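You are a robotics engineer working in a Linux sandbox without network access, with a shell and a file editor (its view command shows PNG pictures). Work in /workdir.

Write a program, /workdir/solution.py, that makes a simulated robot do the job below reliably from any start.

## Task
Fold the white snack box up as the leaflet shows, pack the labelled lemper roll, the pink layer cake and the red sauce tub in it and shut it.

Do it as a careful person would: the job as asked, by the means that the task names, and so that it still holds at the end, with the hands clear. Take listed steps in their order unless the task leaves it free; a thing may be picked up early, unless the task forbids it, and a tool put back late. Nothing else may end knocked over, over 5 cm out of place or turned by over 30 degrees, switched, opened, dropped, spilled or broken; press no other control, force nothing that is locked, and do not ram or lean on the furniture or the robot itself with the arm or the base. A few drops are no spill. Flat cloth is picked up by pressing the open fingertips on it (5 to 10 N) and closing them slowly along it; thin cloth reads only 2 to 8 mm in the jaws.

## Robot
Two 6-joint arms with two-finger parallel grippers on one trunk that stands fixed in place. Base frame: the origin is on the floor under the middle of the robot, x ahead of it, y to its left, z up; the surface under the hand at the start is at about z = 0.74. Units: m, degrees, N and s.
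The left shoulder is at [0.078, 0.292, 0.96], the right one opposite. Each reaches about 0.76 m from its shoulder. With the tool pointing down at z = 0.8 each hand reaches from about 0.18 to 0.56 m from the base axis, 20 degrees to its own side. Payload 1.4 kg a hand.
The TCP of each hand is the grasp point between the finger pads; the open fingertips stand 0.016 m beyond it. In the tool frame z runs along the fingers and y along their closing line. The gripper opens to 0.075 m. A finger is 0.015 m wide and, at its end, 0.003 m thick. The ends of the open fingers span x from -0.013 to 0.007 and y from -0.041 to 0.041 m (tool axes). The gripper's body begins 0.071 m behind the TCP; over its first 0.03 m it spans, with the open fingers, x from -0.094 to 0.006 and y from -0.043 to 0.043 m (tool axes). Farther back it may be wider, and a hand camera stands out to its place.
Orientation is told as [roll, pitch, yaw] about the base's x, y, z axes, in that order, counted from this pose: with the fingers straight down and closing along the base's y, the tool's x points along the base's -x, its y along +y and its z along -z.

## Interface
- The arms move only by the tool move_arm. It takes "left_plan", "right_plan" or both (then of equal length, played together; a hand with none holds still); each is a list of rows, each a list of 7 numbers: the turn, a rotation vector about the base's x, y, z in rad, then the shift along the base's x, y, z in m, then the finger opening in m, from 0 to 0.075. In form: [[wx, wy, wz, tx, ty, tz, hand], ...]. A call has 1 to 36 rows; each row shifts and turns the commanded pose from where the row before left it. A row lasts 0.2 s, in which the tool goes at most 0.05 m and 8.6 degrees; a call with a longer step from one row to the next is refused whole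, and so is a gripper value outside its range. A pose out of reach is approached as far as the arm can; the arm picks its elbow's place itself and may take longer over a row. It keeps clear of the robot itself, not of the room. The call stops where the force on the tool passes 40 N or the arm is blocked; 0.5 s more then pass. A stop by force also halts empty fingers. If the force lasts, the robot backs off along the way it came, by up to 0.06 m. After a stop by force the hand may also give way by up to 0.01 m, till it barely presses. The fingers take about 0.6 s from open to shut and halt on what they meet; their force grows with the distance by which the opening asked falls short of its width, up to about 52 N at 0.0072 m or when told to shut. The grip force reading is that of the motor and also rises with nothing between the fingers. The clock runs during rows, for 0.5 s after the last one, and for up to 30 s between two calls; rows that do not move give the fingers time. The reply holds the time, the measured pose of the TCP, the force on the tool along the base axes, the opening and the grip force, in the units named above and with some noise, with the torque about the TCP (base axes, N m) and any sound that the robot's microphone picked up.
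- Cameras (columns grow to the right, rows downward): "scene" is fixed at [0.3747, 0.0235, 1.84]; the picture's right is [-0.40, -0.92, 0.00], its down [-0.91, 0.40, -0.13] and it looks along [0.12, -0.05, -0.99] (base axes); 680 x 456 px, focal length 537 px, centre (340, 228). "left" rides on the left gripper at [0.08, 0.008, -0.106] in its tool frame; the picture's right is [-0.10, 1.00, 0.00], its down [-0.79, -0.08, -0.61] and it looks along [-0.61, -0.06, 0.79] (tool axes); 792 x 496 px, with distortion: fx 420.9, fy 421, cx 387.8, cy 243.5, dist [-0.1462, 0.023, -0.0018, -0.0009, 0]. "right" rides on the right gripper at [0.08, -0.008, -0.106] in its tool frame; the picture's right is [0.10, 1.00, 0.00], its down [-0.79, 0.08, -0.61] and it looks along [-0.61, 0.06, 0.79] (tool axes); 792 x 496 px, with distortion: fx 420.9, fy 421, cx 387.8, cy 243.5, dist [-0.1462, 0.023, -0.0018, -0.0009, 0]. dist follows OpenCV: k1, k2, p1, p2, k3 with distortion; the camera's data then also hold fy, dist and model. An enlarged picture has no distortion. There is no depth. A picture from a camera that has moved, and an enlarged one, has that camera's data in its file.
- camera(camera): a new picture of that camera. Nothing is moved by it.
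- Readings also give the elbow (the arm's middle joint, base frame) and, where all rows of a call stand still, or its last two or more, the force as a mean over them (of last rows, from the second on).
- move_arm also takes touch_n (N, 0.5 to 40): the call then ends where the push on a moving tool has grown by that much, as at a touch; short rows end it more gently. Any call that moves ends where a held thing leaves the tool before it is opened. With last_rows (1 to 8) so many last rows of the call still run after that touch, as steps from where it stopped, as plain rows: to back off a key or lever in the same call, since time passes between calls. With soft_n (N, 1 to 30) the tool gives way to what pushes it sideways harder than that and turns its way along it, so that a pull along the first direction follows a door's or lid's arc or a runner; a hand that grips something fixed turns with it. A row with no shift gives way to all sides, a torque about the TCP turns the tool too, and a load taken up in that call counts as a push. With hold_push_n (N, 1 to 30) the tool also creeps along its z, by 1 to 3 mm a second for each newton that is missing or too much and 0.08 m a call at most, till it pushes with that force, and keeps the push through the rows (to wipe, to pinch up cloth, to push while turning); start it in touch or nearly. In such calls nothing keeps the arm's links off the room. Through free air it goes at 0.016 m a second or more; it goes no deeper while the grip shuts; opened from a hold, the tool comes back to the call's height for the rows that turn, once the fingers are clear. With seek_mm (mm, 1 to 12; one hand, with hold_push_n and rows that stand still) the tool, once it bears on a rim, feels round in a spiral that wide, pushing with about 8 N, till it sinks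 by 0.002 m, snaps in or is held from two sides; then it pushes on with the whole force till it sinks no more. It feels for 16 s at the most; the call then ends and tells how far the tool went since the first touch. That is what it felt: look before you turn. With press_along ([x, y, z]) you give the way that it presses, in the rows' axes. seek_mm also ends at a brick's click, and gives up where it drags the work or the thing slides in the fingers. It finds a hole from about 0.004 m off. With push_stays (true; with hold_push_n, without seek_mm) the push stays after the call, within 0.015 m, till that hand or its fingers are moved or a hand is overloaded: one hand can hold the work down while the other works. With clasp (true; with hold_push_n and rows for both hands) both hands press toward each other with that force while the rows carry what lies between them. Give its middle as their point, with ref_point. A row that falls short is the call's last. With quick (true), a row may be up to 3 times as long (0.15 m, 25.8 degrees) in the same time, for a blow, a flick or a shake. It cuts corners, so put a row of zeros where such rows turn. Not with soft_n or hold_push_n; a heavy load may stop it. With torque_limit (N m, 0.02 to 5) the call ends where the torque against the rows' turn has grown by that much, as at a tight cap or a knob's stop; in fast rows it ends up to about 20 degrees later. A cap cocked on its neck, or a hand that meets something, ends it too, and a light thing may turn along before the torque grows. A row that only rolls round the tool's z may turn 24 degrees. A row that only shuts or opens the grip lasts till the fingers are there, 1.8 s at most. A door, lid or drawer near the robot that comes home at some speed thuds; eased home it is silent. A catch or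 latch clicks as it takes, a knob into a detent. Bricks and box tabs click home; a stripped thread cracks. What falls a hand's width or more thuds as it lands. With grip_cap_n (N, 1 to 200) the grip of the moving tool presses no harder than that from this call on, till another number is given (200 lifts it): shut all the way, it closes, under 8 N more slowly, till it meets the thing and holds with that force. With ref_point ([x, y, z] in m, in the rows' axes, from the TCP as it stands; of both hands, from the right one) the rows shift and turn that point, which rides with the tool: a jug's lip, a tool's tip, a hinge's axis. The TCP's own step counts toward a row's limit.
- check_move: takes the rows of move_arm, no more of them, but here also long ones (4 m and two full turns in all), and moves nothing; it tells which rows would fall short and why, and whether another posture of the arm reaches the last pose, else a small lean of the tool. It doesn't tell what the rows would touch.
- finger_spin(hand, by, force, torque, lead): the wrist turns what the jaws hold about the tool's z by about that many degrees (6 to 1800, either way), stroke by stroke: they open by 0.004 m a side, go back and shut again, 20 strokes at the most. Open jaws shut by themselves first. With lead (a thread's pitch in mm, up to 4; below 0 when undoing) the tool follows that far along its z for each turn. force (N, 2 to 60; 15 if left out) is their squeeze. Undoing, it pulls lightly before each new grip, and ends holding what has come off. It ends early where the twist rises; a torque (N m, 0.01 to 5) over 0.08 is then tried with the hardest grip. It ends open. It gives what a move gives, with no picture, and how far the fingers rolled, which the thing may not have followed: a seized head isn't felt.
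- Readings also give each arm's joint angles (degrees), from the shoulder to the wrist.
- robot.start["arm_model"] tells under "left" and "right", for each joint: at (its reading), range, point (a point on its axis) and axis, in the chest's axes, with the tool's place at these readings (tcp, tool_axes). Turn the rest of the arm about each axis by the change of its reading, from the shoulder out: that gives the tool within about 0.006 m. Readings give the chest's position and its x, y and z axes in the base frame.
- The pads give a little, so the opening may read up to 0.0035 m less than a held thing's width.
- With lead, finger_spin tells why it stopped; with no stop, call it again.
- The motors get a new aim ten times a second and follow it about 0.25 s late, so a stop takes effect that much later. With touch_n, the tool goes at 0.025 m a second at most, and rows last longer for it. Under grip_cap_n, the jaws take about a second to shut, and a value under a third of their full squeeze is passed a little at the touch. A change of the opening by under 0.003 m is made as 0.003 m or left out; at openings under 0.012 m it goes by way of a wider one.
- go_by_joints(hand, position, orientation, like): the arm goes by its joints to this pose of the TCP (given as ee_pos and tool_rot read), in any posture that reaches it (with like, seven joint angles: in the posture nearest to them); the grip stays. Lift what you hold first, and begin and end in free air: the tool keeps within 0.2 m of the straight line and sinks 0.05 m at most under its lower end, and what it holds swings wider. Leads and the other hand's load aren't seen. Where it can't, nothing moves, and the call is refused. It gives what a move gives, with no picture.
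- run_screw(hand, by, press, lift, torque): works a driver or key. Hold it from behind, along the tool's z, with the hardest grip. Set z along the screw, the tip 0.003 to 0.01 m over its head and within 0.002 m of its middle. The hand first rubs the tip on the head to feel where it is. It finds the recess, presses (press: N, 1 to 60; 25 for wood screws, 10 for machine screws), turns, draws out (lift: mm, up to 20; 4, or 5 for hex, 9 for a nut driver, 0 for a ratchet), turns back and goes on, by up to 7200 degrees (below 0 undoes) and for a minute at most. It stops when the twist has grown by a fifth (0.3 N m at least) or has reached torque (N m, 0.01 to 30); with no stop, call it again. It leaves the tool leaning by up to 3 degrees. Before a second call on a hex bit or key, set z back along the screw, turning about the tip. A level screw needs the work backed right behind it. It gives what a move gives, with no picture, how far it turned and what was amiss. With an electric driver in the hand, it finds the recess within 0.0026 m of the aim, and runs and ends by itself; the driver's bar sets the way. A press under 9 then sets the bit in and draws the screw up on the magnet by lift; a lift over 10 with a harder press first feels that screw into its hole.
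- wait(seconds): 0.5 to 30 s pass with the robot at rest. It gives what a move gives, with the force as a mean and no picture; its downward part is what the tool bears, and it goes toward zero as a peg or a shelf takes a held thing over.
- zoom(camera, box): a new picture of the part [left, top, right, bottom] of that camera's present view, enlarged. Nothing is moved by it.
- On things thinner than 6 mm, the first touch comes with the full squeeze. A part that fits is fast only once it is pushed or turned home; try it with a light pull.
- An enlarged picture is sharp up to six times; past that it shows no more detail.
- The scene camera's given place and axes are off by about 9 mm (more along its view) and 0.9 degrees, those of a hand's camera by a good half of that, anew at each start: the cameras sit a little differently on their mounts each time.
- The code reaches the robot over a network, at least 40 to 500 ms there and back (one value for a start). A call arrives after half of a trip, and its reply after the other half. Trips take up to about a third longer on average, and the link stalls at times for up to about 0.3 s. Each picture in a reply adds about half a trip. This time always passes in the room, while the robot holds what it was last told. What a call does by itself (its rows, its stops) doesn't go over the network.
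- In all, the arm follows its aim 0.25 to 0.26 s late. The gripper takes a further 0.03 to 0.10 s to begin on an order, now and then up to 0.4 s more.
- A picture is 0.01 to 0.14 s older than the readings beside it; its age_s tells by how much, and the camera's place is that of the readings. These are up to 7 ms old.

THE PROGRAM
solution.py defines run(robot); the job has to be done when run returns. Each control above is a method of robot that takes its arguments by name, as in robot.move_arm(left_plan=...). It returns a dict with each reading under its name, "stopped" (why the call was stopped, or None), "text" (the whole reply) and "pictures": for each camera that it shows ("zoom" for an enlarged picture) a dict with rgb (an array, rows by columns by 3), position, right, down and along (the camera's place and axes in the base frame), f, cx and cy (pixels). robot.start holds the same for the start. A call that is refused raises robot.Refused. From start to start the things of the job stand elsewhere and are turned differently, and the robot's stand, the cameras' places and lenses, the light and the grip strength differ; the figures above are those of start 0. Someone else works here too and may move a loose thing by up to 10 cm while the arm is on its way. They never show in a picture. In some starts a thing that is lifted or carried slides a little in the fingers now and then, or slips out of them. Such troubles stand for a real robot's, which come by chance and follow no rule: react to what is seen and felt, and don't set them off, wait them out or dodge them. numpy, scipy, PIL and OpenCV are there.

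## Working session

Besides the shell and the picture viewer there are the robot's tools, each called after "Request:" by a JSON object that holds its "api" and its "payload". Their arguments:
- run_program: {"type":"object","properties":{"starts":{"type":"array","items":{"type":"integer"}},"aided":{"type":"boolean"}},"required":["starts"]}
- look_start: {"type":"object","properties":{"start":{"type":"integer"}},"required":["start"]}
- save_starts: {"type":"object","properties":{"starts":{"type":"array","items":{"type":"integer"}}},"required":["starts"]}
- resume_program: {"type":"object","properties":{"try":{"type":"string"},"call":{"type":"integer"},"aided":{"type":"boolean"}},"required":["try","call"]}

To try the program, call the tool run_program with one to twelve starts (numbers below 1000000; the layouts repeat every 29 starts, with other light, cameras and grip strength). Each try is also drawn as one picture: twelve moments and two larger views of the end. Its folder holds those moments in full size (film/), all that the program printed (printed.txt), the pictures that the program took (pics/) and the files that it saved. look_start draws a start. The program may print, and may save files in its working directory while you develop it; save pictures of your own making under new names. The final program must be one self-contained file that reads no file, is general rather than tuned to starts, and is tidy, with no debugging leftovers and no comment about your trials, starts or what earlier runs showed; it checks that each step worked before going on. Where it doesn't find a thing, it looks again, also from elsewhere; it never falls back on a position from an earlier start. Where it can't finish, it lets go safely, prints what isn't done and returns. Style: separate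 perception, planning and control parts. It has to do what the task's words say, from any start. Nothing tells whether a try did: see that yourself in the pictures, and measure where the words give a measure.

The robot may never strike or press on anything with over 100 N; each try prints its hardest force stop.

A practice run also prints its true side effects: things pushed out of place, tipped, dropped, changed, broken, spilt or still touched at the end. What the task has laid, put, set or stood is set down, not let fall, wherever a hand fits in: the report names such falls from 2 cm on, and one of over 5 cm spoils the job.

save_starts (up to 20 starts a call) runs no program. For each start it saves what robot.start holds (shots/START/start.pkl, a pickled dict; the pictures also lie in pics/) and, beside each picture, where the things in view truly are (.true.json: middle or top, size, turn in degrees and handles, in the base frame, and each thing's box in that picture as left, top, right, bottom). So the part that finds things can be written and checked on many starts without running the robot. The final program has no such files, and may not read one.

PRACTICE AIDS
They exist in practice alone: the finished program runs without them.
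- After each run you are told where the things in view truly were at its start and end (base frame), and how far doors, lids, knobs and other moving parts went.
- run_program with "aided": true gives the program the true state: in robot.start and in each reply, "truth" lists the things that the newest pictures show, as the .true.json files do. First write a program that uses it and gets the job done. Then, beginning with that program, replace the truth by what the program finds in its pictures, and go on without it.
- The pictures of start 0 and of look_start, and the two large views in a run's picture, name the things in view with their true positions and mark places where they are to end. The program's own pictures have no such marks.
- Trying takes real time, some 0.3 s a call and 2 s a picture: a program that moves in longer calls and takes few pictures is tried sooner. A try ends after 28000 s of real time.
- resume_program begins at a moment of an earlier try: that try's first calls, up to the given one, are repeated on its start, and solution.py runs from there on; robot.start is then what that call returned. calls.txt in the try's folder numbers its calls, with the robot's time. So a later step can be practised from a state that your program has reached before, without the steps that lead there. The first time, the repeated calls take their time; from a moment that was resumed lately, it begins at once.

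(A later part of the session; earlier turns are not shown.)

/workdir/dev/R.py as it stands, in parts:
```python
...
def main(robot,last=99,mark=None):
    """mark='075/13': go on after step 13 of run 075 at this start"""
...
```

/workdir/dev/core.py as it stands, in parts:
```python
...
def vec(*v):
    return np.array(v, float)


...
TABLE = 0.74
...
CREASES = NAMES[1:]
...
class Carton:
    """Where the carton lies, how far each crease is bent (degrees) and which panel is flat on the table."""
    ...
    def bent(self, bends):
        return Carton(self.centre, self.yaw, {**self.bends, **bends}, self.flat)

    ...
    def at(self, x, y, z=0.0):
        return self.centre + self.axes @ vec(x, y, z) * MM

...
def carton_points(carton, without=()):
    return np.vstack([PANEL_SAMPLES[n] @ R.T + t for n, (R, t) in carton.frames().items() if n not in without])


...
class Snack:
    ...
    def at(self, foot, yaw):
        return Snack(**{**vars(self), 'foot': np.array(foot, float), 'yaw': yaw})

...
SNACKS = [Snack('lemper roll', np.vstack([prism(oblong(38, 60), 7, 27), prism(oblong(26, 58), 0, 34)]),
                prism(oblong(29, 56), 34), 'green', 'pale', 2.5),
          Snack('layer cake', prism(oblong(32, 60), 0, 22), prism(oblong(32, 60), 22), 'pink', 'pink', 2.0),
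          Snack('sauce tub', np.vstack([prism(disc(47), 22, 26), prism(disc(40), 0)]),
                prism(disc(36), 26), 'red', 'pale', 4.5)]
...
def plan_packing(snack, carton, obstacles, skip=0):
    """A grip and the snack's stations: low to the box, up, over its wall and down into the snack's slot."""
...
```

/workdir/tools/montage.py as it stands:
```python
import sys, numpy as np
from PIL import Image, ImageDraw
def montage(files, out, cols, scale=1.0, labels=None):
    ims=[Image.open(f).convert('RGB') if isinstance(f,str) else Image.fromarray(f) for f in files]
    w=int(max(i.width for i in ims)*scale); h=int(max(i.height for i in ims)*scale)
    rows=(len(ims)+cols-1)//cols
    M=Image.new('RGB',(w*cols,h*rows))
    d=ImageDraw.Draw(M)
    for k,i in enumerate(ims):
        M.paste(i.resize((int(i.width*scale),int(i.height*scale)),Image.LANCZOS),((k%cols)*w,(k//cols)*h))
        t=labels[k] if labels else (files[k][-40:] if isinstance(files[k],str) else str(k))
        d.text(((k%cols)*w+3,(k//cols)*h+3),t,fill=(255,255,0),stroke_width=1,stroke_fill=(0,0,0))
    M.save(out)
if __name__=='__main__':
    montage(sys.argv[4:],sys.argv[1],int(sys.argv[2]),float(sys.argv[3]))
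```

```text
truly, at the start (base frame, m): white snack box middle [0.48, 0.057, 0.741], turned 171.0 degrees; labelled lemper roll middle [0.337, 0.284, 0.757], turned -145.0 degrees; white snack box inside top [0.48, 0.053, 0.743], turned 171.0 degrees; pink layer cake middle [0.568, 0.293, 0.751], turned -108.0 degrees; red sauce tub middle [0.408, -0.314, 0.753], turned 42.0 degrees; white snack box right lid wing middle [0.342, -0.111, 0.741], turned to 0.0 degrees (shut 90.0, open 0.0); white snack box right back ear middle [0.345, -0.016, 0.741], turned to 0.0 degrees (shut 90.0, open 0.0); white snack box lid middle [0.452, -0.128, 0.741], turned to -0.0 degrees (shut 90.0, open 0.0); white snack box back wall middle [0.466, -0.036, 0.741], turned to -0.0 degrees (shut 90.0, open 0.0); white snack box right outer wall middle [0.351, 0.077, 0.741], turned to -0.0 degrees (shut 90.0, open 0.0); white snack box right wall top middle [0.316, 0.082, 0.741], turned to 0.0 degrees (shut 90.0, open 0.0); white snack box right front ear middle [0.374, 0.167, 0.741], turned to -0.0 degrees (shut 90.0, open 0.0); white snack box tuck flap middle [0.438, -0.215, 0.741], turned to -0.0 degrees (shut 90.0, open 0.0); white snack box right inner wall middle [0.281, 0.087, 0.741], turned to 0.0 degrees (shut 90.0, open 0.0); white snack box front wall middle [0.495, 0.149, 0.741], turned to 0.0 degrees (shut 90.0, open 0.0); white snack box left lid wing middle [0.562, -0.145, 0.741], turned to 0.0 degrees (shut 90.0, open 0.0)
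truly, at the end (base frame, m): white snack box middle [0.424, -0.002, 0.741], turned -89.0 degrees; white snack box left wall top middle [0.422, 0.093, 0.807], turned to 87.7 degrees (shut 90.0, open 0.0); white snack box left front ear middle [0.387, 0.092, 0.773], turned to 89.5 degrees (shut 90.0, open 0.0); white snack box right front ear middle [0.392, -0.098, 0.773], turned to 89.5 degrees (shut 90.0, open 0.0); white snack box right wall top middle [0.426, -0.098, 0.807], turned to 88.4 degrees (shut 90.0, open 0.0); white snack box left outer wall middle [0.422, 0.096, 0.774], turned to 89.6 degrees (shut 90.0, open 0.0); white snack box left inner wall middle [0.422, 0.089, 0.775], turned to 91.7 degrees (shut 90.0, open 0.0); white snack box left lid wing middle [0.422, 0.084, 0.78], turned to 92.3 degrees (shut 90.0, open 0.0); white snack box right outer wall middle [0.426, -0.101, 0.774], turned to 89.6 degrees (shut 90.0, open 0.0); white snack box right inner wall middle [0.426, -0.094, 0.775], turned to 91.0 degrees (shut 90.0, open 0.0); white snack box right lid wing middle [0.426, -0.089, 0.78], turned to 92.0 degrees (shut 90.0, open 0.0); white snack box front wall middle [0.362, -0.004, 0.774], turned to 89.2 degrees (shut 90.0, open 0.0); white snack box tuck flap middle [0.365, -0.004, 0.773], turned to 88.6 degrees (shut 90.0, open 0.0)
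truly, parts that move: white snack box right lid wing turns from 90 (shut) to 0 (open) degrees: 0 at the start, 0 to 172 on the way, 92 at the end; white snack box right back ear turns from 90 (shut) to 0 (open) degrees: 0 at the start, -1.4 to 117.7 on the way, 89.6 at the end; white snack box lid turns from 90 (shut) to 0 (open) degrees: -0 at the start, -4.5 to 91 on the way, 91 at the end; white snack box back wall turns from 90 (shut) to 0 (open) degrees: -0 at the start, -0 to 139.2 on the way, 91.2 at the end; white snack box right outer wall turns from 90 (shut) to 0 (open) degrees: -0 at the start, -0 to 90.4 on the way, 89.6 at the end; white snack box right wall top turns from 90 (shut) to 0 (open) degrees: 0 at the start, 0 to 90.8 on the way, 88.4 at the end; white snack box right front ear turns from 90 (shut) to 0 (open) degrees: -0 at the start, -0 to 91.3 on the way, 89.5 at the end; white snack box tuck flap turns from 90 (shut) to 0 (open) degrees: -0 at the start, -0 to 136.5 on the way, 88.6 at the end
The box is folded, packed and shut.

start 233: the program ran to its end; ended at 655 s after 346 calls; force stops 1, the hardest at 40 N; side effects: none; picture: runs/125_start233/film.png
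truly, at the start (base frame, m): white snack box middle [0.511, -0.169, 0.741], turned -15.0 degrees; labelled lemper roll middle [0.362, 0.315, 0.757], turned 37.0 degrees; white snack box inside top [0.512, -0.165, 0.743], turned -15.0 degrees; pink layer cake middle [0.5, 0.241, 0.751], turned 10.0 degrees; red sauce tub middle [0.418, -0.35, 0.753], turned 137.0 degrees; white snack box left lid wing middle [0.452, 0.04, 0.741], turned to 0.0 degrees (shut 90.0, open 0.0); white snack box left back ear middle [0.417, -0.048, 0.741], turned to 0.0 degrees (shut 90.0, open 0.0); white snack box left inner wall middle [0.316, -0.117, 0.741], turned to 0.0 degrees (shut 90.0, open 0.0); white snack box left wall top middle [0.35, -0.126, 0.741], turned to 0.0 degrees (shut 90.0, open 0.0); white snack box left outer wall middle [0.384, -0.135, 0.741], turned to 0.0 degrees (shut 90.0, open 0.0); white snack box lid middle [0.559, 0.011, 0.741], turned to -0.0 degrees (shut 90.0, open 0.0); white snack box tuck flap middle [0.582, 0.097, 0.741], turned to -0.0 degrees (shut 90.0, open 0.0); white snack box back wall middle [0.535, -0.078, 0.741], turned to -0.0 degrees (shut 90.0, open 0.0); white snack box left front ear middle [0.369, -0.227, 0.741], turned to -0.0 degrees (shut 90.0, open 0.0); white snack box right lid wing middle [0.667, -0.017, 0.741], turned to 0.0 degrees (shut 90.0, open 0.0); white snack box front wall middle [0.487, -0.26, 0.741], turned to 0.0 degrees (shut 90.0, open 0.0)
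truly, at the end (base frame, m): white snack box middle [0.418, -0.002, 0.741], turned -89.0 degrees; white snack box left wall top middle [0.417, 0.093, 0.807], turned to 88.5 degrees (shut 90.0, open 0.0); white snack box left front ear middle [0.383, 0.093, 0.773], turned to 89.5 degrees (shut 90.0, open 0.0); white snack box left outer wall middle [0.417, 0.097, 0.774], turned to 89.6 degrees (shut 90.0, open 0.0); white snack box left inner wall middle [0.417, 0.09, 0.775], turned to 90.8 degrees (shut 90.0, open 0.0); white snack box right front ear middle [0.385, -0.097, 0.773], turned to 89.5 degrees (shut 90.0, open 0.0); white snack box right wall top middle [0.419, -0.097, 0.807], turned to 88.8 degrees (shut 90.0, open 0.0); white snack box left lid wing middle [0.418, 0.084, 0.78], turned to 91.9 degrees (shut 90.0, open 0.0); white snack box right outer wall middle [0.419, -0.1, 0.774], turned to 89.6 degrees (shut 90.0, open 0.0); white snack box right inner wall middle [0.419, -0.093, 0.775], turned to 90.5 degrees (shut 90.0, open 0.0); white snack box right lid wing middle [0.42, -0.088, 0.78], turned to 92.0 degrees (shut 90.0, open 0.0); white snack box front wall middle [0.356, -0.003, 0.774], turned to 89.2 degrees (shut 90.0, open 0.0); white snack box tuck flap middle [0.359, -0.003, 0.773], turned to 88.6 degrees (shut 90.0, open 0.0); white snack box lid middle [0.418, -0.002, 0.804], turned to 91.1 degrees (shut 90.0, open 0.0)
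truly, parts that move: white snack box left lid wing turns from 90 (shut) to 0 (open) degrees: 0 at the start, 0 to 172 on the way, 91.9 at the end; white snack box left back ear turns from 90 (shut) to 0 (open) degrees: 0 at the start, -1.1 to 117.9 on the way, 89.6 at the end; white snack box left inner wall turns from 90 (shut) to 0 (open) degrees: 0 at the start, 0 to 116.1 on the way, 90.8 at the end; white snack box left wall top turns from 90 (shut) to 0 (open) degrees: 0 at the start, 0 to 90.7 on the way, 88.5 at the end; white snack box left outer wall turns from 90 (shut) to 0 (open) degrees: 0 at the start, 0 to 90.4 on the way, 89.6 at the end; white snack box lid turns from 90 (shut) to 0 (open) degrees: -0 at the start, -4.3 to 91.1 on the way, 91.1 at the end; white snack box tuck flap turns from 90 (shut) to 0 (open) degrees: -0 at the start, -0 to 133.4 on the way, 88.6 at the end; white snack box back wall turns from 90 (shut) to 0 (open) degrees: -0 at the start, -0 to 138.9 on the way, 91.2 at the end
The box is folded, packed and shut.

start 234: the program ran to its end; ended at 677 s after 351 calls; force stops 1, the hardest at 40 N; side effects: none; picture: runs/125_start234/film.png
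truly, at the start (base frame, m): white snack box middle [0.414, -0.182, 0.741], turned -107.0 degrees; labelled lemper roll middle [0.627, 0.177, 0.757], turned -125.0 degrees; white snack box inside top [0.417, -0.183, 0.743], turned -107.0 degrees; pink layer cake middle [0.351, 0.27, 0.751], turned 28.0 degrees; red sauce tub middle [0.54, -0.434, 0.753], turned -152.0 degrees; white snack box right front ear middle [0.29, -0.273, 0.741], turned to -0.0 degrees (shut 90.0, open 0.0); white snack box front wall middle [0.324, -0.155, 0.741], turned to 0.0 degrees (shut 90.0, open 0.0); white snack box right outer wall middle [0.376, -0.308, 0.741], turned to 0.0 degrees (shut 90.0, open 0.0); white snack box left front ear middle [0.36, -0.038, 0.741], turned to -0.0 degrees (shut 90.0, open 0.0); white snack box right wall top middle [0.366, -0.342, 0.741], turned to 0.0 degrees (shut 90.0, open 0.0); white snack box right inner wall middle [0.356, -0.376, 0.741], turned to 0.0 degrees (shut 90.0, open 0.0); white snack box right back ear middle [0.467, -0.326, 0.741], turned to 0.0 degrees (shut 90.0, open 0.0); white snack box back wall middle [0.504, -0.209, 0.741], turned to -0.0 degrees (shut 90.0, open 0.0); white snack box left wall top middle [0.461, -0.022, 0.741], turned to 0.0 degrees (shut 90.0, open 0.0); white snack box left inner wall middle [0.471, 0.012, 0.741], turned to 0.0 degrees (shut 90.0, open 0.0); white snack box left outer wall middle [0.451, -0.057, 0.741], turned to 0.0 degrees (shut 90.0, open 0.0)
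truly, at the end (base frame, m): white snack box middle [0.436, 0.004, 0.741], turned -88.0 degrees; white snack box left wall top middle [0.432, 0.099, 0.807], turned to 87.9 degrees (shut 90.0, open 0.0); white snack box left front ear middle [0.398, 0.098, 0.773], turned to 89.5 degrees (shut 90.0, open 0.0); white snack box left outer wall middle [0.432, 0.103, 0.774], turned to 89.6 degrees (shut 90.0, open 0.0); white snack box right front ear middle [0.405, -0.092, 0.773], turned to 89.5 degrees (shut 90.0, open 0.0); white snack box right wall top middle [0.439, -0.091, 0.807], turned to 88.2 degrees (shut 90.0, open 0.0); white snack box left inner wall middle [0.432, 0.095, 0.775], turned to 91.5 degrees (shut 90.0, open 0.0); white snack box left lid wing middle [0.433, 0.09, 0.78], turned to 91.5 degrees (shut 90.0, open 0.0); white snack box right outer wall middle [0.44, -0.094, 0.774], turned to 89.6 degrees (shut 90.0, open 0.0); white snack box right inner wall middle [0.439, -0.087, 0.775], turned to 91.2 degrees (shut 90.0, open 0.0); white snack box right lid wing middle [0.44, -0.083, 0.78], turned to 90.3 degrees (shut 90.0, open 0.0); white snack box front wall middle [0.374, 0.002, 0.774], turned to 89.2 degrees (shut 90.0, open 0.0); white snack box tuck flap middle [0.377, 0.002, 0.773], turned to 88.6 degrees (shut 90.0, open 0.0); white snack box lid middle [0.436, 0.004, 0.804], turned to 91.0 degrees (shut 90.0, open 0.0)
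truly, parts that move: white snack box right front ear turns from 90 (shut) to 0 (open) degrees: -0 at the start, -0 to 90.8 on the way, 89.5 at the end; white snack box front wall turns from 90 (shut) to 0 (open) degrees: 0 at the start, -4 to 116.9 on the way, 89.2 at the end; white snack box right outer wall turns from 90 (shut) to 0 (open) degrees: 0 at the start, 0 to 90.3 on the way, 89.6 at the end; white snack box left front ear turns from 90 (shut) to 0 (open) degrees: -0 at the start, -0 to 90.9 on the way, 89.5 at the end; white snack box right wall top turns from 90 (shut) to 0 (open) degrees: 0 at the start, 0 to 91 on the way, 88.2 at the end; white snack box right inner wall turns from 90 (shut) to 0 (open) degrees: 0 at the start, 0 to 117.9 on the way, 91.2 at the end; white snack box right back ear turns from 90 (shut) to 0 (open) degrees: 0 at the start, 0 to 117.2 on the way, 89.5 at the end; white snack box back wall turns from 90 (shut) to 0 (open) degrees: -0 at the start, -0 to 138.8 on the way, 91.2 at the end
Trying again: the layer cake is not where it was.
The box is folded, packed and shut.

start 235: the program ran to its end; ended at 715 s after 357 calls; force stops 1, the hardest at 40 N; side effects: none; picture: runs/125_start235/film.png
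truly, at the start (base frame, m): white snack box middle [0.321, -0.121, 0.741], turned -111.0 degrees; labelled lemper roll middle [0.46, 0.319, 0.757], turned -119.0 degrees; white snack box inside top [0.325, -0.122, 0.743], turned -111.0 degrees; pink layer cake middle [0.229, 0.192, 0.751], turned -141.0 degrees; red sauce tub middle [0.331, -0.39, 0.753], turned 122.0 degrees; white snack box right back ear middle [0.363, -0.269, 0.741], turned to 0.0 degrees (shut 90.0, open 0.0); white snack box right outer wall middle [0.273, -0.243, 0.741], turned to 0.0 degrees (shut 90.0, open 0.0); white snack box back wall middle [0.409, -0.155, 0.741], turned to -0.0 degrees (shut 90.0, open 0.0); white snack box left inner wall middle [0.395, 0.067, 0.741], turned to 0.0 degrees (shut 90.0, open 0.0); white snack box left front ear middle [0.28, 0.027, 0.741], turned to -0.0 degrees (shut 90.0, open 0.0); white snack box right wall top middle [0.26, -0.276, 0.741], turned to 0.0 degrees (shut 90.0, open 0.0); white snack box left wall top middle [0.382, 0.034, 0.741], turned to 0.0 degrees (shut 90.0, open 0.0); white snack box left outer wall middle [0.369, 0.001, 0.741], turned to 0.0 degrees (shut 90.0, open 0.0); white snack box right inner wall middle [0.247, -0.309, 0.741], turned to 0.0 degrees (shut 90.0, open 0.0); white snack box right lid wing middle [0.455, -0.293, 0.741], turned to 0.0 degrees (shut 90.0, open 0.0); white snack box right front ear middle [0.19, -0.201, 0.741], turned to -0.0 degrees (shut 90.0, open 0.0)
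truly, at the end (base frame, m): white snack box middle [0.437, 0.012, 0.741], turned -87.0 degrees; white snack box left wall top middle [0.432, 0.107, 0.807], turned to 88.7 degrees (shut 90.0, open 0.0); white snack box left outer wall middle [0.432, 0.11, 0.774], turned to 89.6 degrees (shut 90.0, open 0.0); white snack box right wall top middle [0.443, -0.083, 0.807], turned to 88.1 degrees (shut 90.0, open 0.0); white snack box left inner wall middle [0.432, 0.103, 0.775], turned to 90.7 degrees (shut 90.0, open 0.0); white snack box left lid wing middle [0.433, 0.098, 0.78], turned to 91.6 degrees (shut 90.0, open 0.0); white snack box right outer wall middle [0.443, -0.086, 0.774], turned to 89.6 degrees (shut 90.0, open 0.0); white snack box right inner wall middle [0.443, -0.079, 0.775], turned to 91.3 degrees (shut 90.0, open 0.0); white snack box right lid wing middle [0.443, -0.074, 0.78], turned to 93.3 degrees (shut 90.0, open 0.0); white snack box front wall middle [0.376, 0.008, 0.774], turned to 89.2 degrees (shut 90.0, open 0.0); white snack box tuck flap middle [0.379, 0.009, 0.773], turned to 88.6 degrees (shut 90.0, open 0.0); white snack box lid middle [0.438, 0.012, 0.804], turned to 91.0 degrees (shut 90.0, open 0.0)
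truly, parts that move: white snack box right back ear turns from 90 (shut) to 0 (open) degrees: 0 at the start, 0 to 121.2 on the way, 89.5 at the end; white snack box right outer wall turns from 90 (shut) to 0 (open) degrees: 0 at the start, 0 to 90.3 on the way, 89.6 at the end; white snack box back wall turns from 90 (shut) to 0 (open) degrees: -0 at the start, -0 to 139 on the way, 91.2 at the end; white snack box left inner wall turns from 90 (shut) to 0 (open) degrees: 0 at the start, 0 to 110 on the way, 90.7 at the end; white snack box left front ear turns from 90 (shut) to 0 (open) degrees: -0 at the start, -0 to 91.4 on the way, 89.5 at the end; white snack box right wall top turns from 90 (shut) to 0 (open) degrees: 0 at the start, 0 to 90.7 on the way, 88.1 at the end; white snack box left wall top turns from 90 (shut) to 0 (open) degrees: 0 at the start, 0 to 91.1 on the way, 88.7 at the end; white snack box left outer wall turns from 90 (shut) to 0 (open) degrees: 0 at the start, -1.8 to 90 on the way, 89.6 at the end
The box is folded, packed and shut.
```

```bash
cd /workdir; ls runs/125_start227 | head; head -c 900 runs/125_start227/calls.txt; echo; ls runs/125_start227/pics | wc -l; ls runs/125_start227/pics | head -8; cat runs/125_start227/pics/$(ls runs/125_start227/pics | grep json | sed -n 30p); ls tools
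```

```text
calls.txt
film
film.png
pics
printed.txt
solution.py
1 1.7 s move_arm
2 1.9 s camera
3 2.5 s zoom
4 6.1 s move_arm
5 7.0 s go_by_joints
6 7.2 s camera
7 10.5 s move_arm
8 10.7 s camera
9 15.5 s move_arm
10 15.7 s camera
11 19.6 s move_arm
12 21.5 s move_arm
13 22.4 s go_by_joints
14 22.6 s camera
15 25.5 s move_arm
16 25.6 s camera
17 29.1 s move_arm
18 29.3 s camera
19 31.8 s move_arm
20 32.0 s camera
21 32.3 s camera
22 34.0 s zoom
23 34.6 s zoom
24 35.3 s zoom
25 36.0 s camera
26 36.7 s camera
27 39.4 s move_arm
28 41.7 s move_arm
29 41.9 s zoom
30 44.7 s move_arm
31 47.1 s move_arm
32 47.2 s camera
33 47.7 s zoom
34 48.0 s zoom
35 51.8 s move_arm
36 52.0 s camera
37 53.6 s move_arm
38 53.8 s camera
39 55.4 s move_arm
40 56.3 s move_arm
41 59.0 s move_arm
42 60.1 s move_arm
43 64.0 s move_arm
44 65.1 s move_arm
45 66.0 s move_arm
46 68.5 s move_arm
47 71.0 s move_arm
48 71.9 s go_by_joints
49 72.1 s zoom
50 72.5 s camera
51 73.0 s zoom

332
000_left.json
000_left.png
000_right.json
000_right.png
000_scene.json
000_scene.png
002_scene.json
002_scene.png
{"position": [0.562, 0.1516, 0.7931], "right": [0.6661, 0.7367, 0.1165], "down": [0.0023, -0.1584, 0.9874], "along": [0.7459, -0.6574, -0.1072], "f": 420.9, "cx": 387.8, "cy": 243.5, "fy": 421.0, "dist": [-0.1462, 0.023, -0.0018, -0.0009, 0], "model": "radial", "age_s": 0.042}brief.py
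build.py
calib.py
calib2.py
dry.py
ed.py
ends.py
fingers.py
grips.py
lag.py
montage.py
plans.py
rect.py
replay.py
spoteval.py
spotset.py
t_start.py
wrap.py
```

View /workdir/runs/125_start227/film.png

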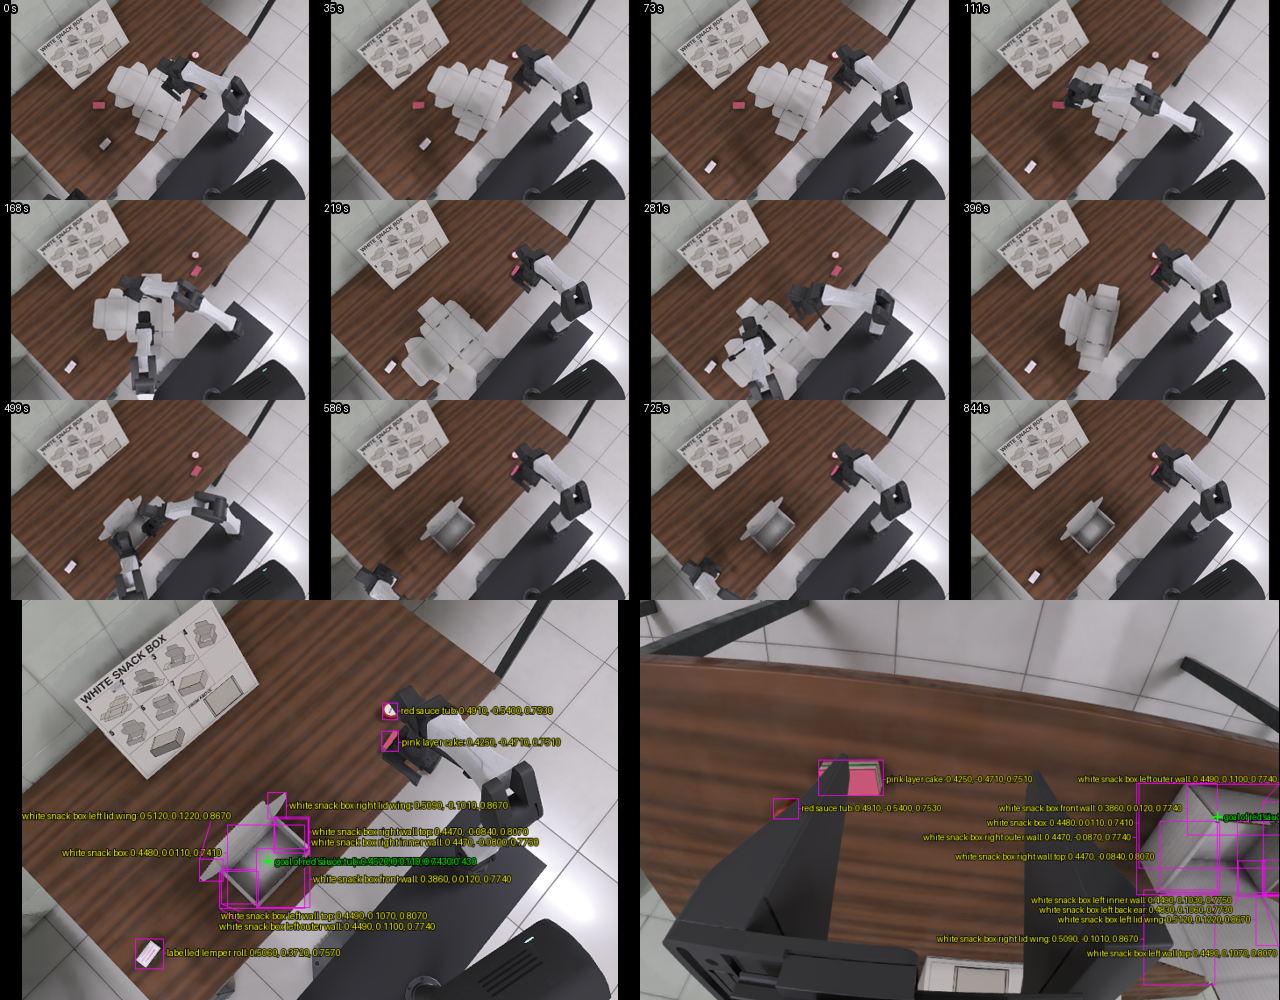

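```bash
cd /workdir && head -c 1500 tools/replay.py; echo; echo ----; cat dev/L.py | head -40; sed -n 300,345p runs/125_start227/calls.txt | tr '\n' ';'; grep -n "class Tabletop" -A75 src/c_vision.py
```

```text
"""first look after marks, offline"""
import sys; sys.path.insert(0,'/workdir/dev')
from L import *
import os
def picture_after(d,n):
    calls=[l.split() for l in open(d+'/calls.txt')]; shots=[int(c[0]) for c in calls if c[0].isdigit() and c[-1] in('camera','zoom')]
    files=sorted(glob.glob(d+'/pics/*.png'))[3:]; assert len(files)==len(shots),(len(files),len(shots))
    return files[shots.index(n+1)] if n+1 in shots else None
def cases(runs,marks):
    for d in sorted(sum([glob.glob('/workdir/runs/%s*'%r) for r in runs],[])):
        for k in marks:
            if os.path.exists('%s/%d.pkl'%(d,k)):
                m=pickle.load(open('%s/%d.pkl'%(d,k),'rb')); f=picture_after(d,m['n'])
                if f and 'zoom' in f: yield d[-11:],k,m,m['J'].eyes.wrap(load_pic(f),'scene')
if __name__=='__main__':
    res={}; ims=[]
    for name,k,m,v in cases(sys.argv[1].split(','),[int(a) for a in sys.argv[2].split(',')]):
        J=m['J']; E=J.estimate; out={}
        J.eyes.box_view=lambda:v; J.find_box=lambda **k:None; fits=[]; acc=E.accept; E.accept=lambda f:(fits.append(f),acc(f))
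        J.look_at_box(least=0); C=E.carton(); f=fits[0]; t=m['true']
        e=[*C.local(np.array(m['box']['centre']))[:2],wrap(m['box']['yaw']-C.yaw),C.bends['back']+C.bends['lid']-t['back']-t['lid']]
        res.setdefault(k,[]).append((name,f.score,f.weight.sum(),*e))
        if name[-2:] in sys.argv[3:]: ims.append(draw_fit(v,f,E.robot_cover(v)))
    for k,r in res.items(): print(k,' '.join('%s:%.2f
----
"""offline: everything in src plus helpers"""
import glob,json,pickle,sys,time,subprocess
from PIL import Image
subprocess.run([sys.executable,'/workdir/tools/build.py'])
from core import *
exec(open('/workdir/dev/fit0.py').read())
sys.path.insert(0,'/workdir/tools')
from montage import montage
np.set_printoptions(precision=3,suppress=True,linewidth=200)
def load_pic(f):
    p=json.load(open(f.replace('.png','.json'))); p['rgb']=np.array(Image.open(f).convert('RGB')); return p
def sketch(carton,aims,looks=((0,0,-1),(1,0,0),(0,1,0)),centre=None,scale=700,size=(440,400),extra=()):
    """orthographic views; looks are in the carton's frame"""
    ims=[]; c=carton.at(0,0,90) if centre is None else centre
    shapes=[(np.column_stack([PANELS[n].hull,np.full(len(PANELS[n].hull),1.5)])*MM@R.T+t,(235,225,180)) for n,(R,t) in carton.frames().items()]
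    for h,a in aims.items():
        if a.joints(h) is not None: shapes+=[(p,(120,160,255) if h=='left' else (255,140,120)) for p in robot_pieces(h,a.joints(h),a.opening)]
    shapes+=[(p,(100,220,100)) for p in extra]
    for d in looks:
        d=carton.axes@unit(d); r=carton.axes[:,0] if abs(d[2])>0.95 else unit(np.cross(d,Z)); dn=np.cross(d,r); im=np.full((size[1],size[0],3),255,np.uint8)
        for pts,col in sorted(shapes,key=lambda s:-(s[0].mean(0)@d)):
            hull=cv2.convexHull((np.column_stack([(pts-c)@r,(pts-c)@dn])*scale+np.array(size)/2).round().astype(np.int32))
            o=im.copy(); cv2.fillConvexPoly(o,hull,col); im=cv2.addWeighted(o,0.55,im,0.45,0); cv2.polylines(im,[hull],True,(40,40,40),1,cv2.LINE_AA)
        ims.append(im)
    return ims
def pcs(h,a,cmd=False):
    q=a.joints(h)
    if q is None: return None
    if cmd: q=q+a.torques(h,q)*(1/JOINT_STIFFNESS+JOINT_GIVE)
    return robot_pieces(h,q,a.opening)
def cgap(h,a,C,without=(),fingers=True):
    p=pcs(h,a)
    return -99 if p is None else gap(p if fingers else p[2:],carton_points(C,without))*1e3
def tgap(h,a):
    p=pcs(h,a)
    return -99 if p is None else (np.vstack(p[2:])[:,2].min()-TABLE)*1e3
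def agap(l,r,cmd=False):
    a,b=pcs('left',l,cmd),pcs('right',r,cmd)
    return -99 if a is None or b is None else gap(a,piece_points(b),0.12)*1e3
def xmin(h,a,cmd=True):
300 593.2 s move_arm;301 594.1 s move_arm;302 595.0 s move_arm;303 597.5 s move_arm;304 599.9 s move_arm;305 600.8 s go_by_joints;306 601.0 s zoom;307 606.7 s move_arm;308 606.8 s camera;309 608.5 s move_arm;310 608.6 s camera;311 610.3 s move_arm;312 611.2 s move_arm;313 613.3 s move_arm;314 614.4 s move_arm;315 615.5 s move_arm;316 616.4 s move_arm;317 617.3 s move_arm;318 620.0 s move_arm;319 622.3 s move_arm;320 623.2 s go_by_joints;321 623.3 s zoom;322 628.9 s move_arm;323 629.1 s camera;324 630.7 s move_arm;325 630.9 s camera;326 632.5 s move_arm;327 633.4 s move_arm;328 636.2 s move_arm;329 637.3 s move_arm;330 638.4 s move_arm;331 639.2 s move_arm;332 640.2 s move_arm;333 642.5 s move_arm;334 644.9 s move_arm;335 645.7 s go_by_joints;336 645.9 s zoom;337 646.4 s zoom;338 646.7 s zoom;339 652.7 s move_arm;340 652.9 s camera;341 654.5 s move_arm;342 654.7 s camera;343 656.3 s move_arm;344 657.2 s move_arm;345 659.3 s move_arm;413:class Tabletop:
414-    """The table as far as it has been seen: its extent, its bare places and the large things on it."""
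415-
416-    def __init__(self):
417-        self.bare = self.covered = self.extent = np.zeros(MAP_POINTS.shape[:2], bool)
418-        self.fixtures = np.zeros((0, 3))
419-
420-    def add(self, view, tints, hidden):
421-        near = np.linalg.norm(MAP_POINTS - view.place, axis=2) < (9 if view.camera == 'scene' else 0.55)
422-        wood = cv2.morphologyEx(tints['wood'].astype(np.uint8), cv2.MORPH_OPEN, round_kernel(2)) > 0
423-        self.bare = self.bare | (table_map(view, wood & ~hidden) > 0.5) & near
424-        self.covered = self.covered | (table_map(view, ~wood & ~hidden) > 0.5) & near
425-
426-    def conclude(self, carton):
427-        blank = np.zeros(self.bare.shape, np.uint8)
428-        blank[self.cells(carton_points(carton))] = 1
429-        blank = cv2.dilate(blank, round_kernel(5))
430-        solid = cv2.morphologyEx(self.bare.astype(np.uint8), cv2.MORPH_OPEN, round_kernel(4)) > 0
431-        labels = cv2.connectedComponents((cv2.dilate(solid.astype(np.uint8), round_kernel(8)) | blank))[1]
432-        table = (labels == labels[self.cells(carton.centre)]) & solid
433-        extent = cv2.fillConvexPoly(0 * blank, cv2.convexHull(cv2.findNonZero(table.astype(np.uint8))), 1)
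434-        things = self.covered & ~self.bare & (blank == 0)
435-        large = cv2.morphologyEx(things.astype(np.uint8), cv2.MORPH_OPEN, round_kernel(9))
436-        large &= cv2.erode(extent, round_kernel(4)) & (MAP_POINTS[..., 0] > 0.27)
437-        self.extent = cv2.distanceTransform(extent, cv2.DIST_L2, 5) * MAP_CELL
438-        self.fixtures = MAP_POINTS[::2, ::2][large[::2, ::2] > 0]
439-
440-    @staticmethod
441-    def cells(points):
442-        cells = ((points[..., :2] - MAP_CORNER) / MAP_CELL).round().astype(int)
443-        return tuple(np.moveaxis(np.clip(cells, 0, np.array(MAP_POINTS.shape[:2]) - 1), -1, 0))
444-
445-    def inset(self, points):
446-        """How far points lie inside the table's edge."""
447-        return self.extent[self.cells(points)]
448-
449-    def overrun(self, carton, clearance=0.012):
450-        """How far the carton would have to come nearer to keep clear of what stands behind it."""
451-        points = carton_points(carton)[::3]
452-        behind = self.fixtures[self.fixtures[:, 0] > 0.55]
453-        beside = abs(points[:, None, 1] - behind[:, 1]) < clearance
454-        return np.max((points[:, None, 0] + clearance - behind[:, 0])[beside], initial=0.0)
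455-
456-    def obstacles(self):
457-        """Points of the large things, taken to rise steeply from their feet."""
458-        return np.vstack([self.fixtures[::3] + vec(0.6, 0, 1) * h for h in (0, 0.03, 0.06, 0.1, 0.15, 0.2)])
459-
460-
461-def fit_snack(view, gains, snack):
462-    """Shifts and turns a snack till its face and its body cover the most gain; gives it and its mean gain.
463-    It may leave the table a little along the line of sight, for the camera's height is not known exactly."""
464-    def outlines_at(pose):
465-        return [view.project(snack.at(pose[:3], pose[3]).placed(part))[0] for part in (snack.body, snack.face)]
466-
467-    def gain(pose):
468-        outlines = outlines_at(pose)
469-        corner = np.maximum(outlines[0].min(0).astype(int), 0)
470-        end = np.maximum(outlines[0].max(0).astype(int) + 2, 0)
471-        window = np.s_[corner[1]:end[1], corner[0]:end[0]]
472-        parts = np.zeros(gains[0][window].shape, np.uint8)
473-        if not parts.size:
474-            return -1.0
475-        for i, outline in enumerate(outlines):
476-            hull = cv2.convexHull(((outline - corner) * 16).round().astype(np.int32))
477-            cv2.fillConvexPoly(parts, hull, i + 1, shift=4)
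478-        covered = sum(g[window][parts == i + 1].sum() for i, g in enumerate(gains))
479-        return covered / area - ((pose[2] - TABLE) / 0.018) ** 2
480-
481-    steps = [vec(*way, 0) for way in (X, Y, unit(snack.foot - view.place))] + [vec(0, 0, 0, 1500)] * (not snack.round)
482-    moves = [sign * step for step in steps for sign in (1, -1)]
483-    starts = [vec(*snack.foot, yaw) for yaw in ([0] if snack.round else range(0, 180, 45))]
484-    area = np.mean([cv2.contourArea(cv2.convexHull(outlines_at(pose)[0].astype(np.float32))) for pose in starts]) + 1
485-    results = []
486-    for pose in starts:
487-        best = gain(pose)
488-        for step in (0.012, 0.006, 0.003, 0.0015, 0.0007):
```

```bash
cd /workdir && cat > /tmp/t.py <<'EOF'
import sys; sys.path.insert(0,'/workdir/dev')
from core import *
import time
B={k:90 for k in CREASES}; B.update({'front':88,'back':88,'lid':0,'flap':0,('wing',1):0,('wing',-1):0})
roll=SNACKS[0].at(vec(0.506,0.372,TABLE),6)
for yaw in (262,270,278):
  print('yaw',yaw)
  for x in (0.405,0.43,0.445,0.46):
    row=[]
    for y in (-0.025,-0.012,0,0.012,0.025):
        C=Carton((x,y),yaw).bent(B); t=time.time()
        p=plan_packing(roll,C,carton_points(C,('base',)))
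        row.append('ok ' if p else '-- ')
    print(x,''.join(row))
EOF
python3 /tmp/t.py
```

```text
yaw 262
0.405 ok ok ok ok ok 
0.43 ok ok ok ok ok 
0.445 ok ok ok ok ok 
0.46 ok ok ok ok ok 
yaw 270
0.405 ok ok ok ok ok 
0.43 ok ok ok ok ok 
0.445 ok ok ok ok ok 
0.46 ok ok ok ok ok 
yaw 278
0.405 -- -- -- -- -- 
0.43 ok ok ok ok ok 
0.445 ok ok ok ok ok 
0.46 ok ok ok ok ok 
```

```bash
cd /workdir && sed -i 's/carton_points(C,(.base.,)))$/carton_points(C,("base",)),1)/' /tmp/t.py && python3 /tmp/t.py; sed -n 275,300p runs/125_start227/calls.txt | tr '\n' ';'; python3 - <<'EOF'
import glob
d='/workdir/runs/125_start227'
calls=[l.split() for l in open(d+'/calls.txt')]; shots=[int(c[0]) for c in calls if c[0].isdigit() and c[-1] in('camera','zoom')]
files=sorted(glob.glob(d+'/pics/*.png'))[3:]
print([(n,f.split('/')[-1]) for n,f in zip(shots,files) if 278<n<312])
EOF
```

```text
yaw 262
0.405 ok ok ok ok ok 
0.43 ok ok ok ok ok 
0.445 ok ok ok ok ok 
0.46 ok ok ok ok ok 
yaw 270
0.405 ok ok ok ok ok 
0.43 ok ok ok ok ok 
0.445 ok ok ok ok ok 
0.46 ok ok ok ok ok 
yaw 278
0.405 -- -- -- -- -- 
0.43 ok ok ok ok ok 
0.445 ok ok ok ok ok 
0.46 ok ok ok ok ok 
275 547.4 s move_arm;276 549.5 s move_arm;277 552.5 s move_arm;278 555.4 s move_arm;279 558.2 s move_arm;280 561.7 s move_arm;281 562.6 s go_by_joints;282 566.1 s move_arm;283 567.0 s go_by_joints;284 567.1 s zoom;285 567.4 s zoom;286 573.0 s move_arm;287 573.2 s camera;288 576.3 s move_arm;289 578.4 s move_arm;290 578.6 s zoom;291 578.9 s zoom;292 584.3 s move_arm;293 584.5 s camera;294 586.0 s move_arm;295 586.2 s camera;296 587.8 s move_arm;297 588.7 s move_arm;298 590.9 s move_arm;299 592.0 s move_arm;300 593.2 s move_arm;[(284, '325_zoom.png'), (285, '326_zoom.png'), (287, '328_left.png'), (290, '331_zoom.png'),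 (291, '332_zoom.png'), (293, '334_left.png'), (295, '337_left.png'), (306, '348_zoom.png'), (308, '350_left.png'), (310, '352_left.png')]
```

```bash
cd /workdir && python3 tools/montage.py view/a.png 3 0.6 runs/125_start227/pics/{325_zoom,326_zoom,328_left,332_zoom,334_left,337_left}.png; cat > solution.py <<'EOF'
import sys,os; sys.path.insert(0,'/workdir/dev')
from R import *
def run(robot): main(robot,last=11)
EOF
```

```text
(no output)
```

View /workdir/view/a.png

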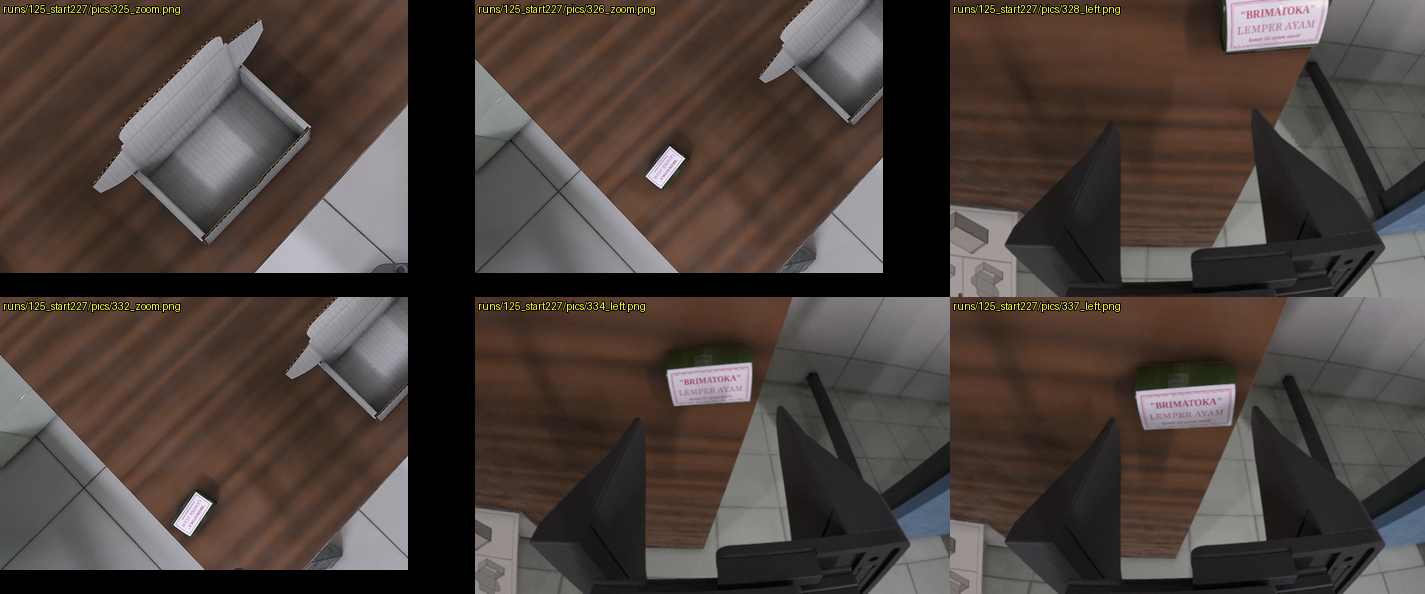

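Request:
{"api": "run_program", "payload": {"starts": [227], "aided": true}}

```text
start 227: the program ran to its end; ended at 465 s after 289 calls; force stops 0; side effects: none; picture: runs/126_start227/film.png
truly, at the start (base frame, m): white snack box middle [0.46, -0.228, 0.741], turned -72.0 degrees; labelled lemper roll middle [0.509, 0.155, 0.757], turned 0.0 degrees; white snack box inside top [0.464, -0.226, 0.743], turned -72.0 degrees; pink layer cake middle [0.685, 0.034, 0.751], turned -47.0 degrees; red sauce tub middle [0.491, -0.54, 0.753], turned 104.0 degrees; white snack box front wall middle [0.371, -0.257, 0.741], turned to 0.0 degrees (shut 90.0, open 0.0); white snack box right front ear middle [0.41, -0.373, 0.741], turned to -0.0 degrees (shut 90.0, open 0.0); white snack box left front ear middle [0.334, -0.14, 0.741], turned to -0.0 degrees (shut 90.0, open 0.0); white snack box right outer wall middle [0.501, -0.352, 0.741], turned to 0.0 degrees (shut 90.0, open 0.0); white snack box left outer wall middle [0.42, -0.103, 0.741], turned to 0.0 degrees (shut 90.0, open 0.0); white snack box right wall top middle [0.512, -0.386, 0.741], turned to 0.0 degrees (shut 90.0, open 0.0); white snack box left wall top middle [0.409, -0.069, 0.741], turned to 0.0 degrees (shut 90.0, open 0.0); white snack box back wall middle [0.55, -0.199, 0.741], turned to -0.0 degrees (shut 90.0, open 0.0); white snack box right inner wall middle [0.523, -0.42, 0.741], turned to 0.0 degrees (shut 90.0, open 0.0); white snack box left inner wall middle [0.398, -0.035, 0.741], turned to 0.0 degrees (shut 90.0, open 0.0); white snack box right back ear middle [0.586, -0.316, 0.741], turned to 0.0 degrees (shut 90.0, open 0.0)
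truly, at the end (base frame, m): white snack box middle [0.405, -0.058, 0.766], turned -77.0 degrees; labelled lemper roll middle [0.559, 0.35, 0.757], turned 7.0 degrees; white snack box inside top [0.409, -0.057, 0.766], turned -77.0 degrees; pink layer cake middle [0.407, -0.457, 0.751], turned -171.0 degrees; red sauce tub middle [0.491, -0.54, 0.753], turned 104.0 degrees; white snack box right front ear middle [0.38, -0.189, 0.822], turned to -0.1 degrees (shut 90.0, open 0.0); white snack box front wall middle [0.353, -0.07, 0.823], turned to 70.9 degrees (shut 90.0, open 0.0); white snack box left front ear middle [0.325, 0.049, 0.822], turned to 0.0 degrees (shut 90.0, open 0.0); white snack box left inner wall middle [0.36, 0.139, 0.766], turned to 0.0 degrees (shut 90.0, open 0.0); white snack box left wall top middle [0.368, 0.105, 0.766], turned to -0.1 degrees (shut 90.0, open 0.0); white snack box right outer wall middle [0.435, -0.185, 0.766], turned to 0.0 degrees (shut 90.0, open 0.0); white snack box left outer wall middle [0.376, 0.07, 0.766], turned to 0.1 degrees (shut 90.0, open 0.0); white snack box right wall top middle [0.443, -0.22, 0.766], turned to 0.1 degrees (shut 90.0, open 0.0); white snack box right inner wall middle [0.45, -0.255, 0.766], turned to 0.0 degrees (shut 90.0, open 0.0); white snack box left back ear middle [0.463, 0.081, 0.742], turned to 0.5 degrees (shut 90.0, open 0.0); white snack box right back ear middle [0.518, -0.158, 0.742], turned to 0.1 degrees (shut 90.0, open 0.0)
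truly, parts that move: white snack box front wall turns from 90 (shut) to 0 (open) degrees: 0 at the start, -0.1 to 121.7 on the way, 70.9 at the end; white snack box right front ear turns from 90 (shut) to 0 (open) degrees: -0 at the start, -0.1 to 0.1 on the way, -0.1 at the end; white snack box left front ear turns from 90 (shut) to 0 (open) degrees: -0 at the start, -0 to -0 on the way, 0 at the end; white snack box right outer wall turns from 90 (shut) to 0 (open) degrees: 0 at the start, -0.3 to 2 on the way, 0 at the end; white snack box left outer wall turns from 90 (shut) to 0 (open) degrees: 0 at the start, -0.9 to 2.1 on the way, 0.1 at the end; white snack box right wall top turns from 90 (shut) to 0 (open) degrees: 0 at the start, 0 to 0.1 on the way, 0.1 at the end; white snack box left wall top turns from 90 (shut) to 0 (open) degrees: 0 at the start, -0.1 to 0 on the way, -0.1 at the end; white snack box back wall turns from 90 (shut) to 0 (open) degrees: -0 at the start, -0 to 62.1 on the way, 23.9 at the end
FAILED in 2 raise the front and back walls at call 287: Setback('the box is not to be seen') | setbacks 5 | lid=-1.1? flap=0.6?
```

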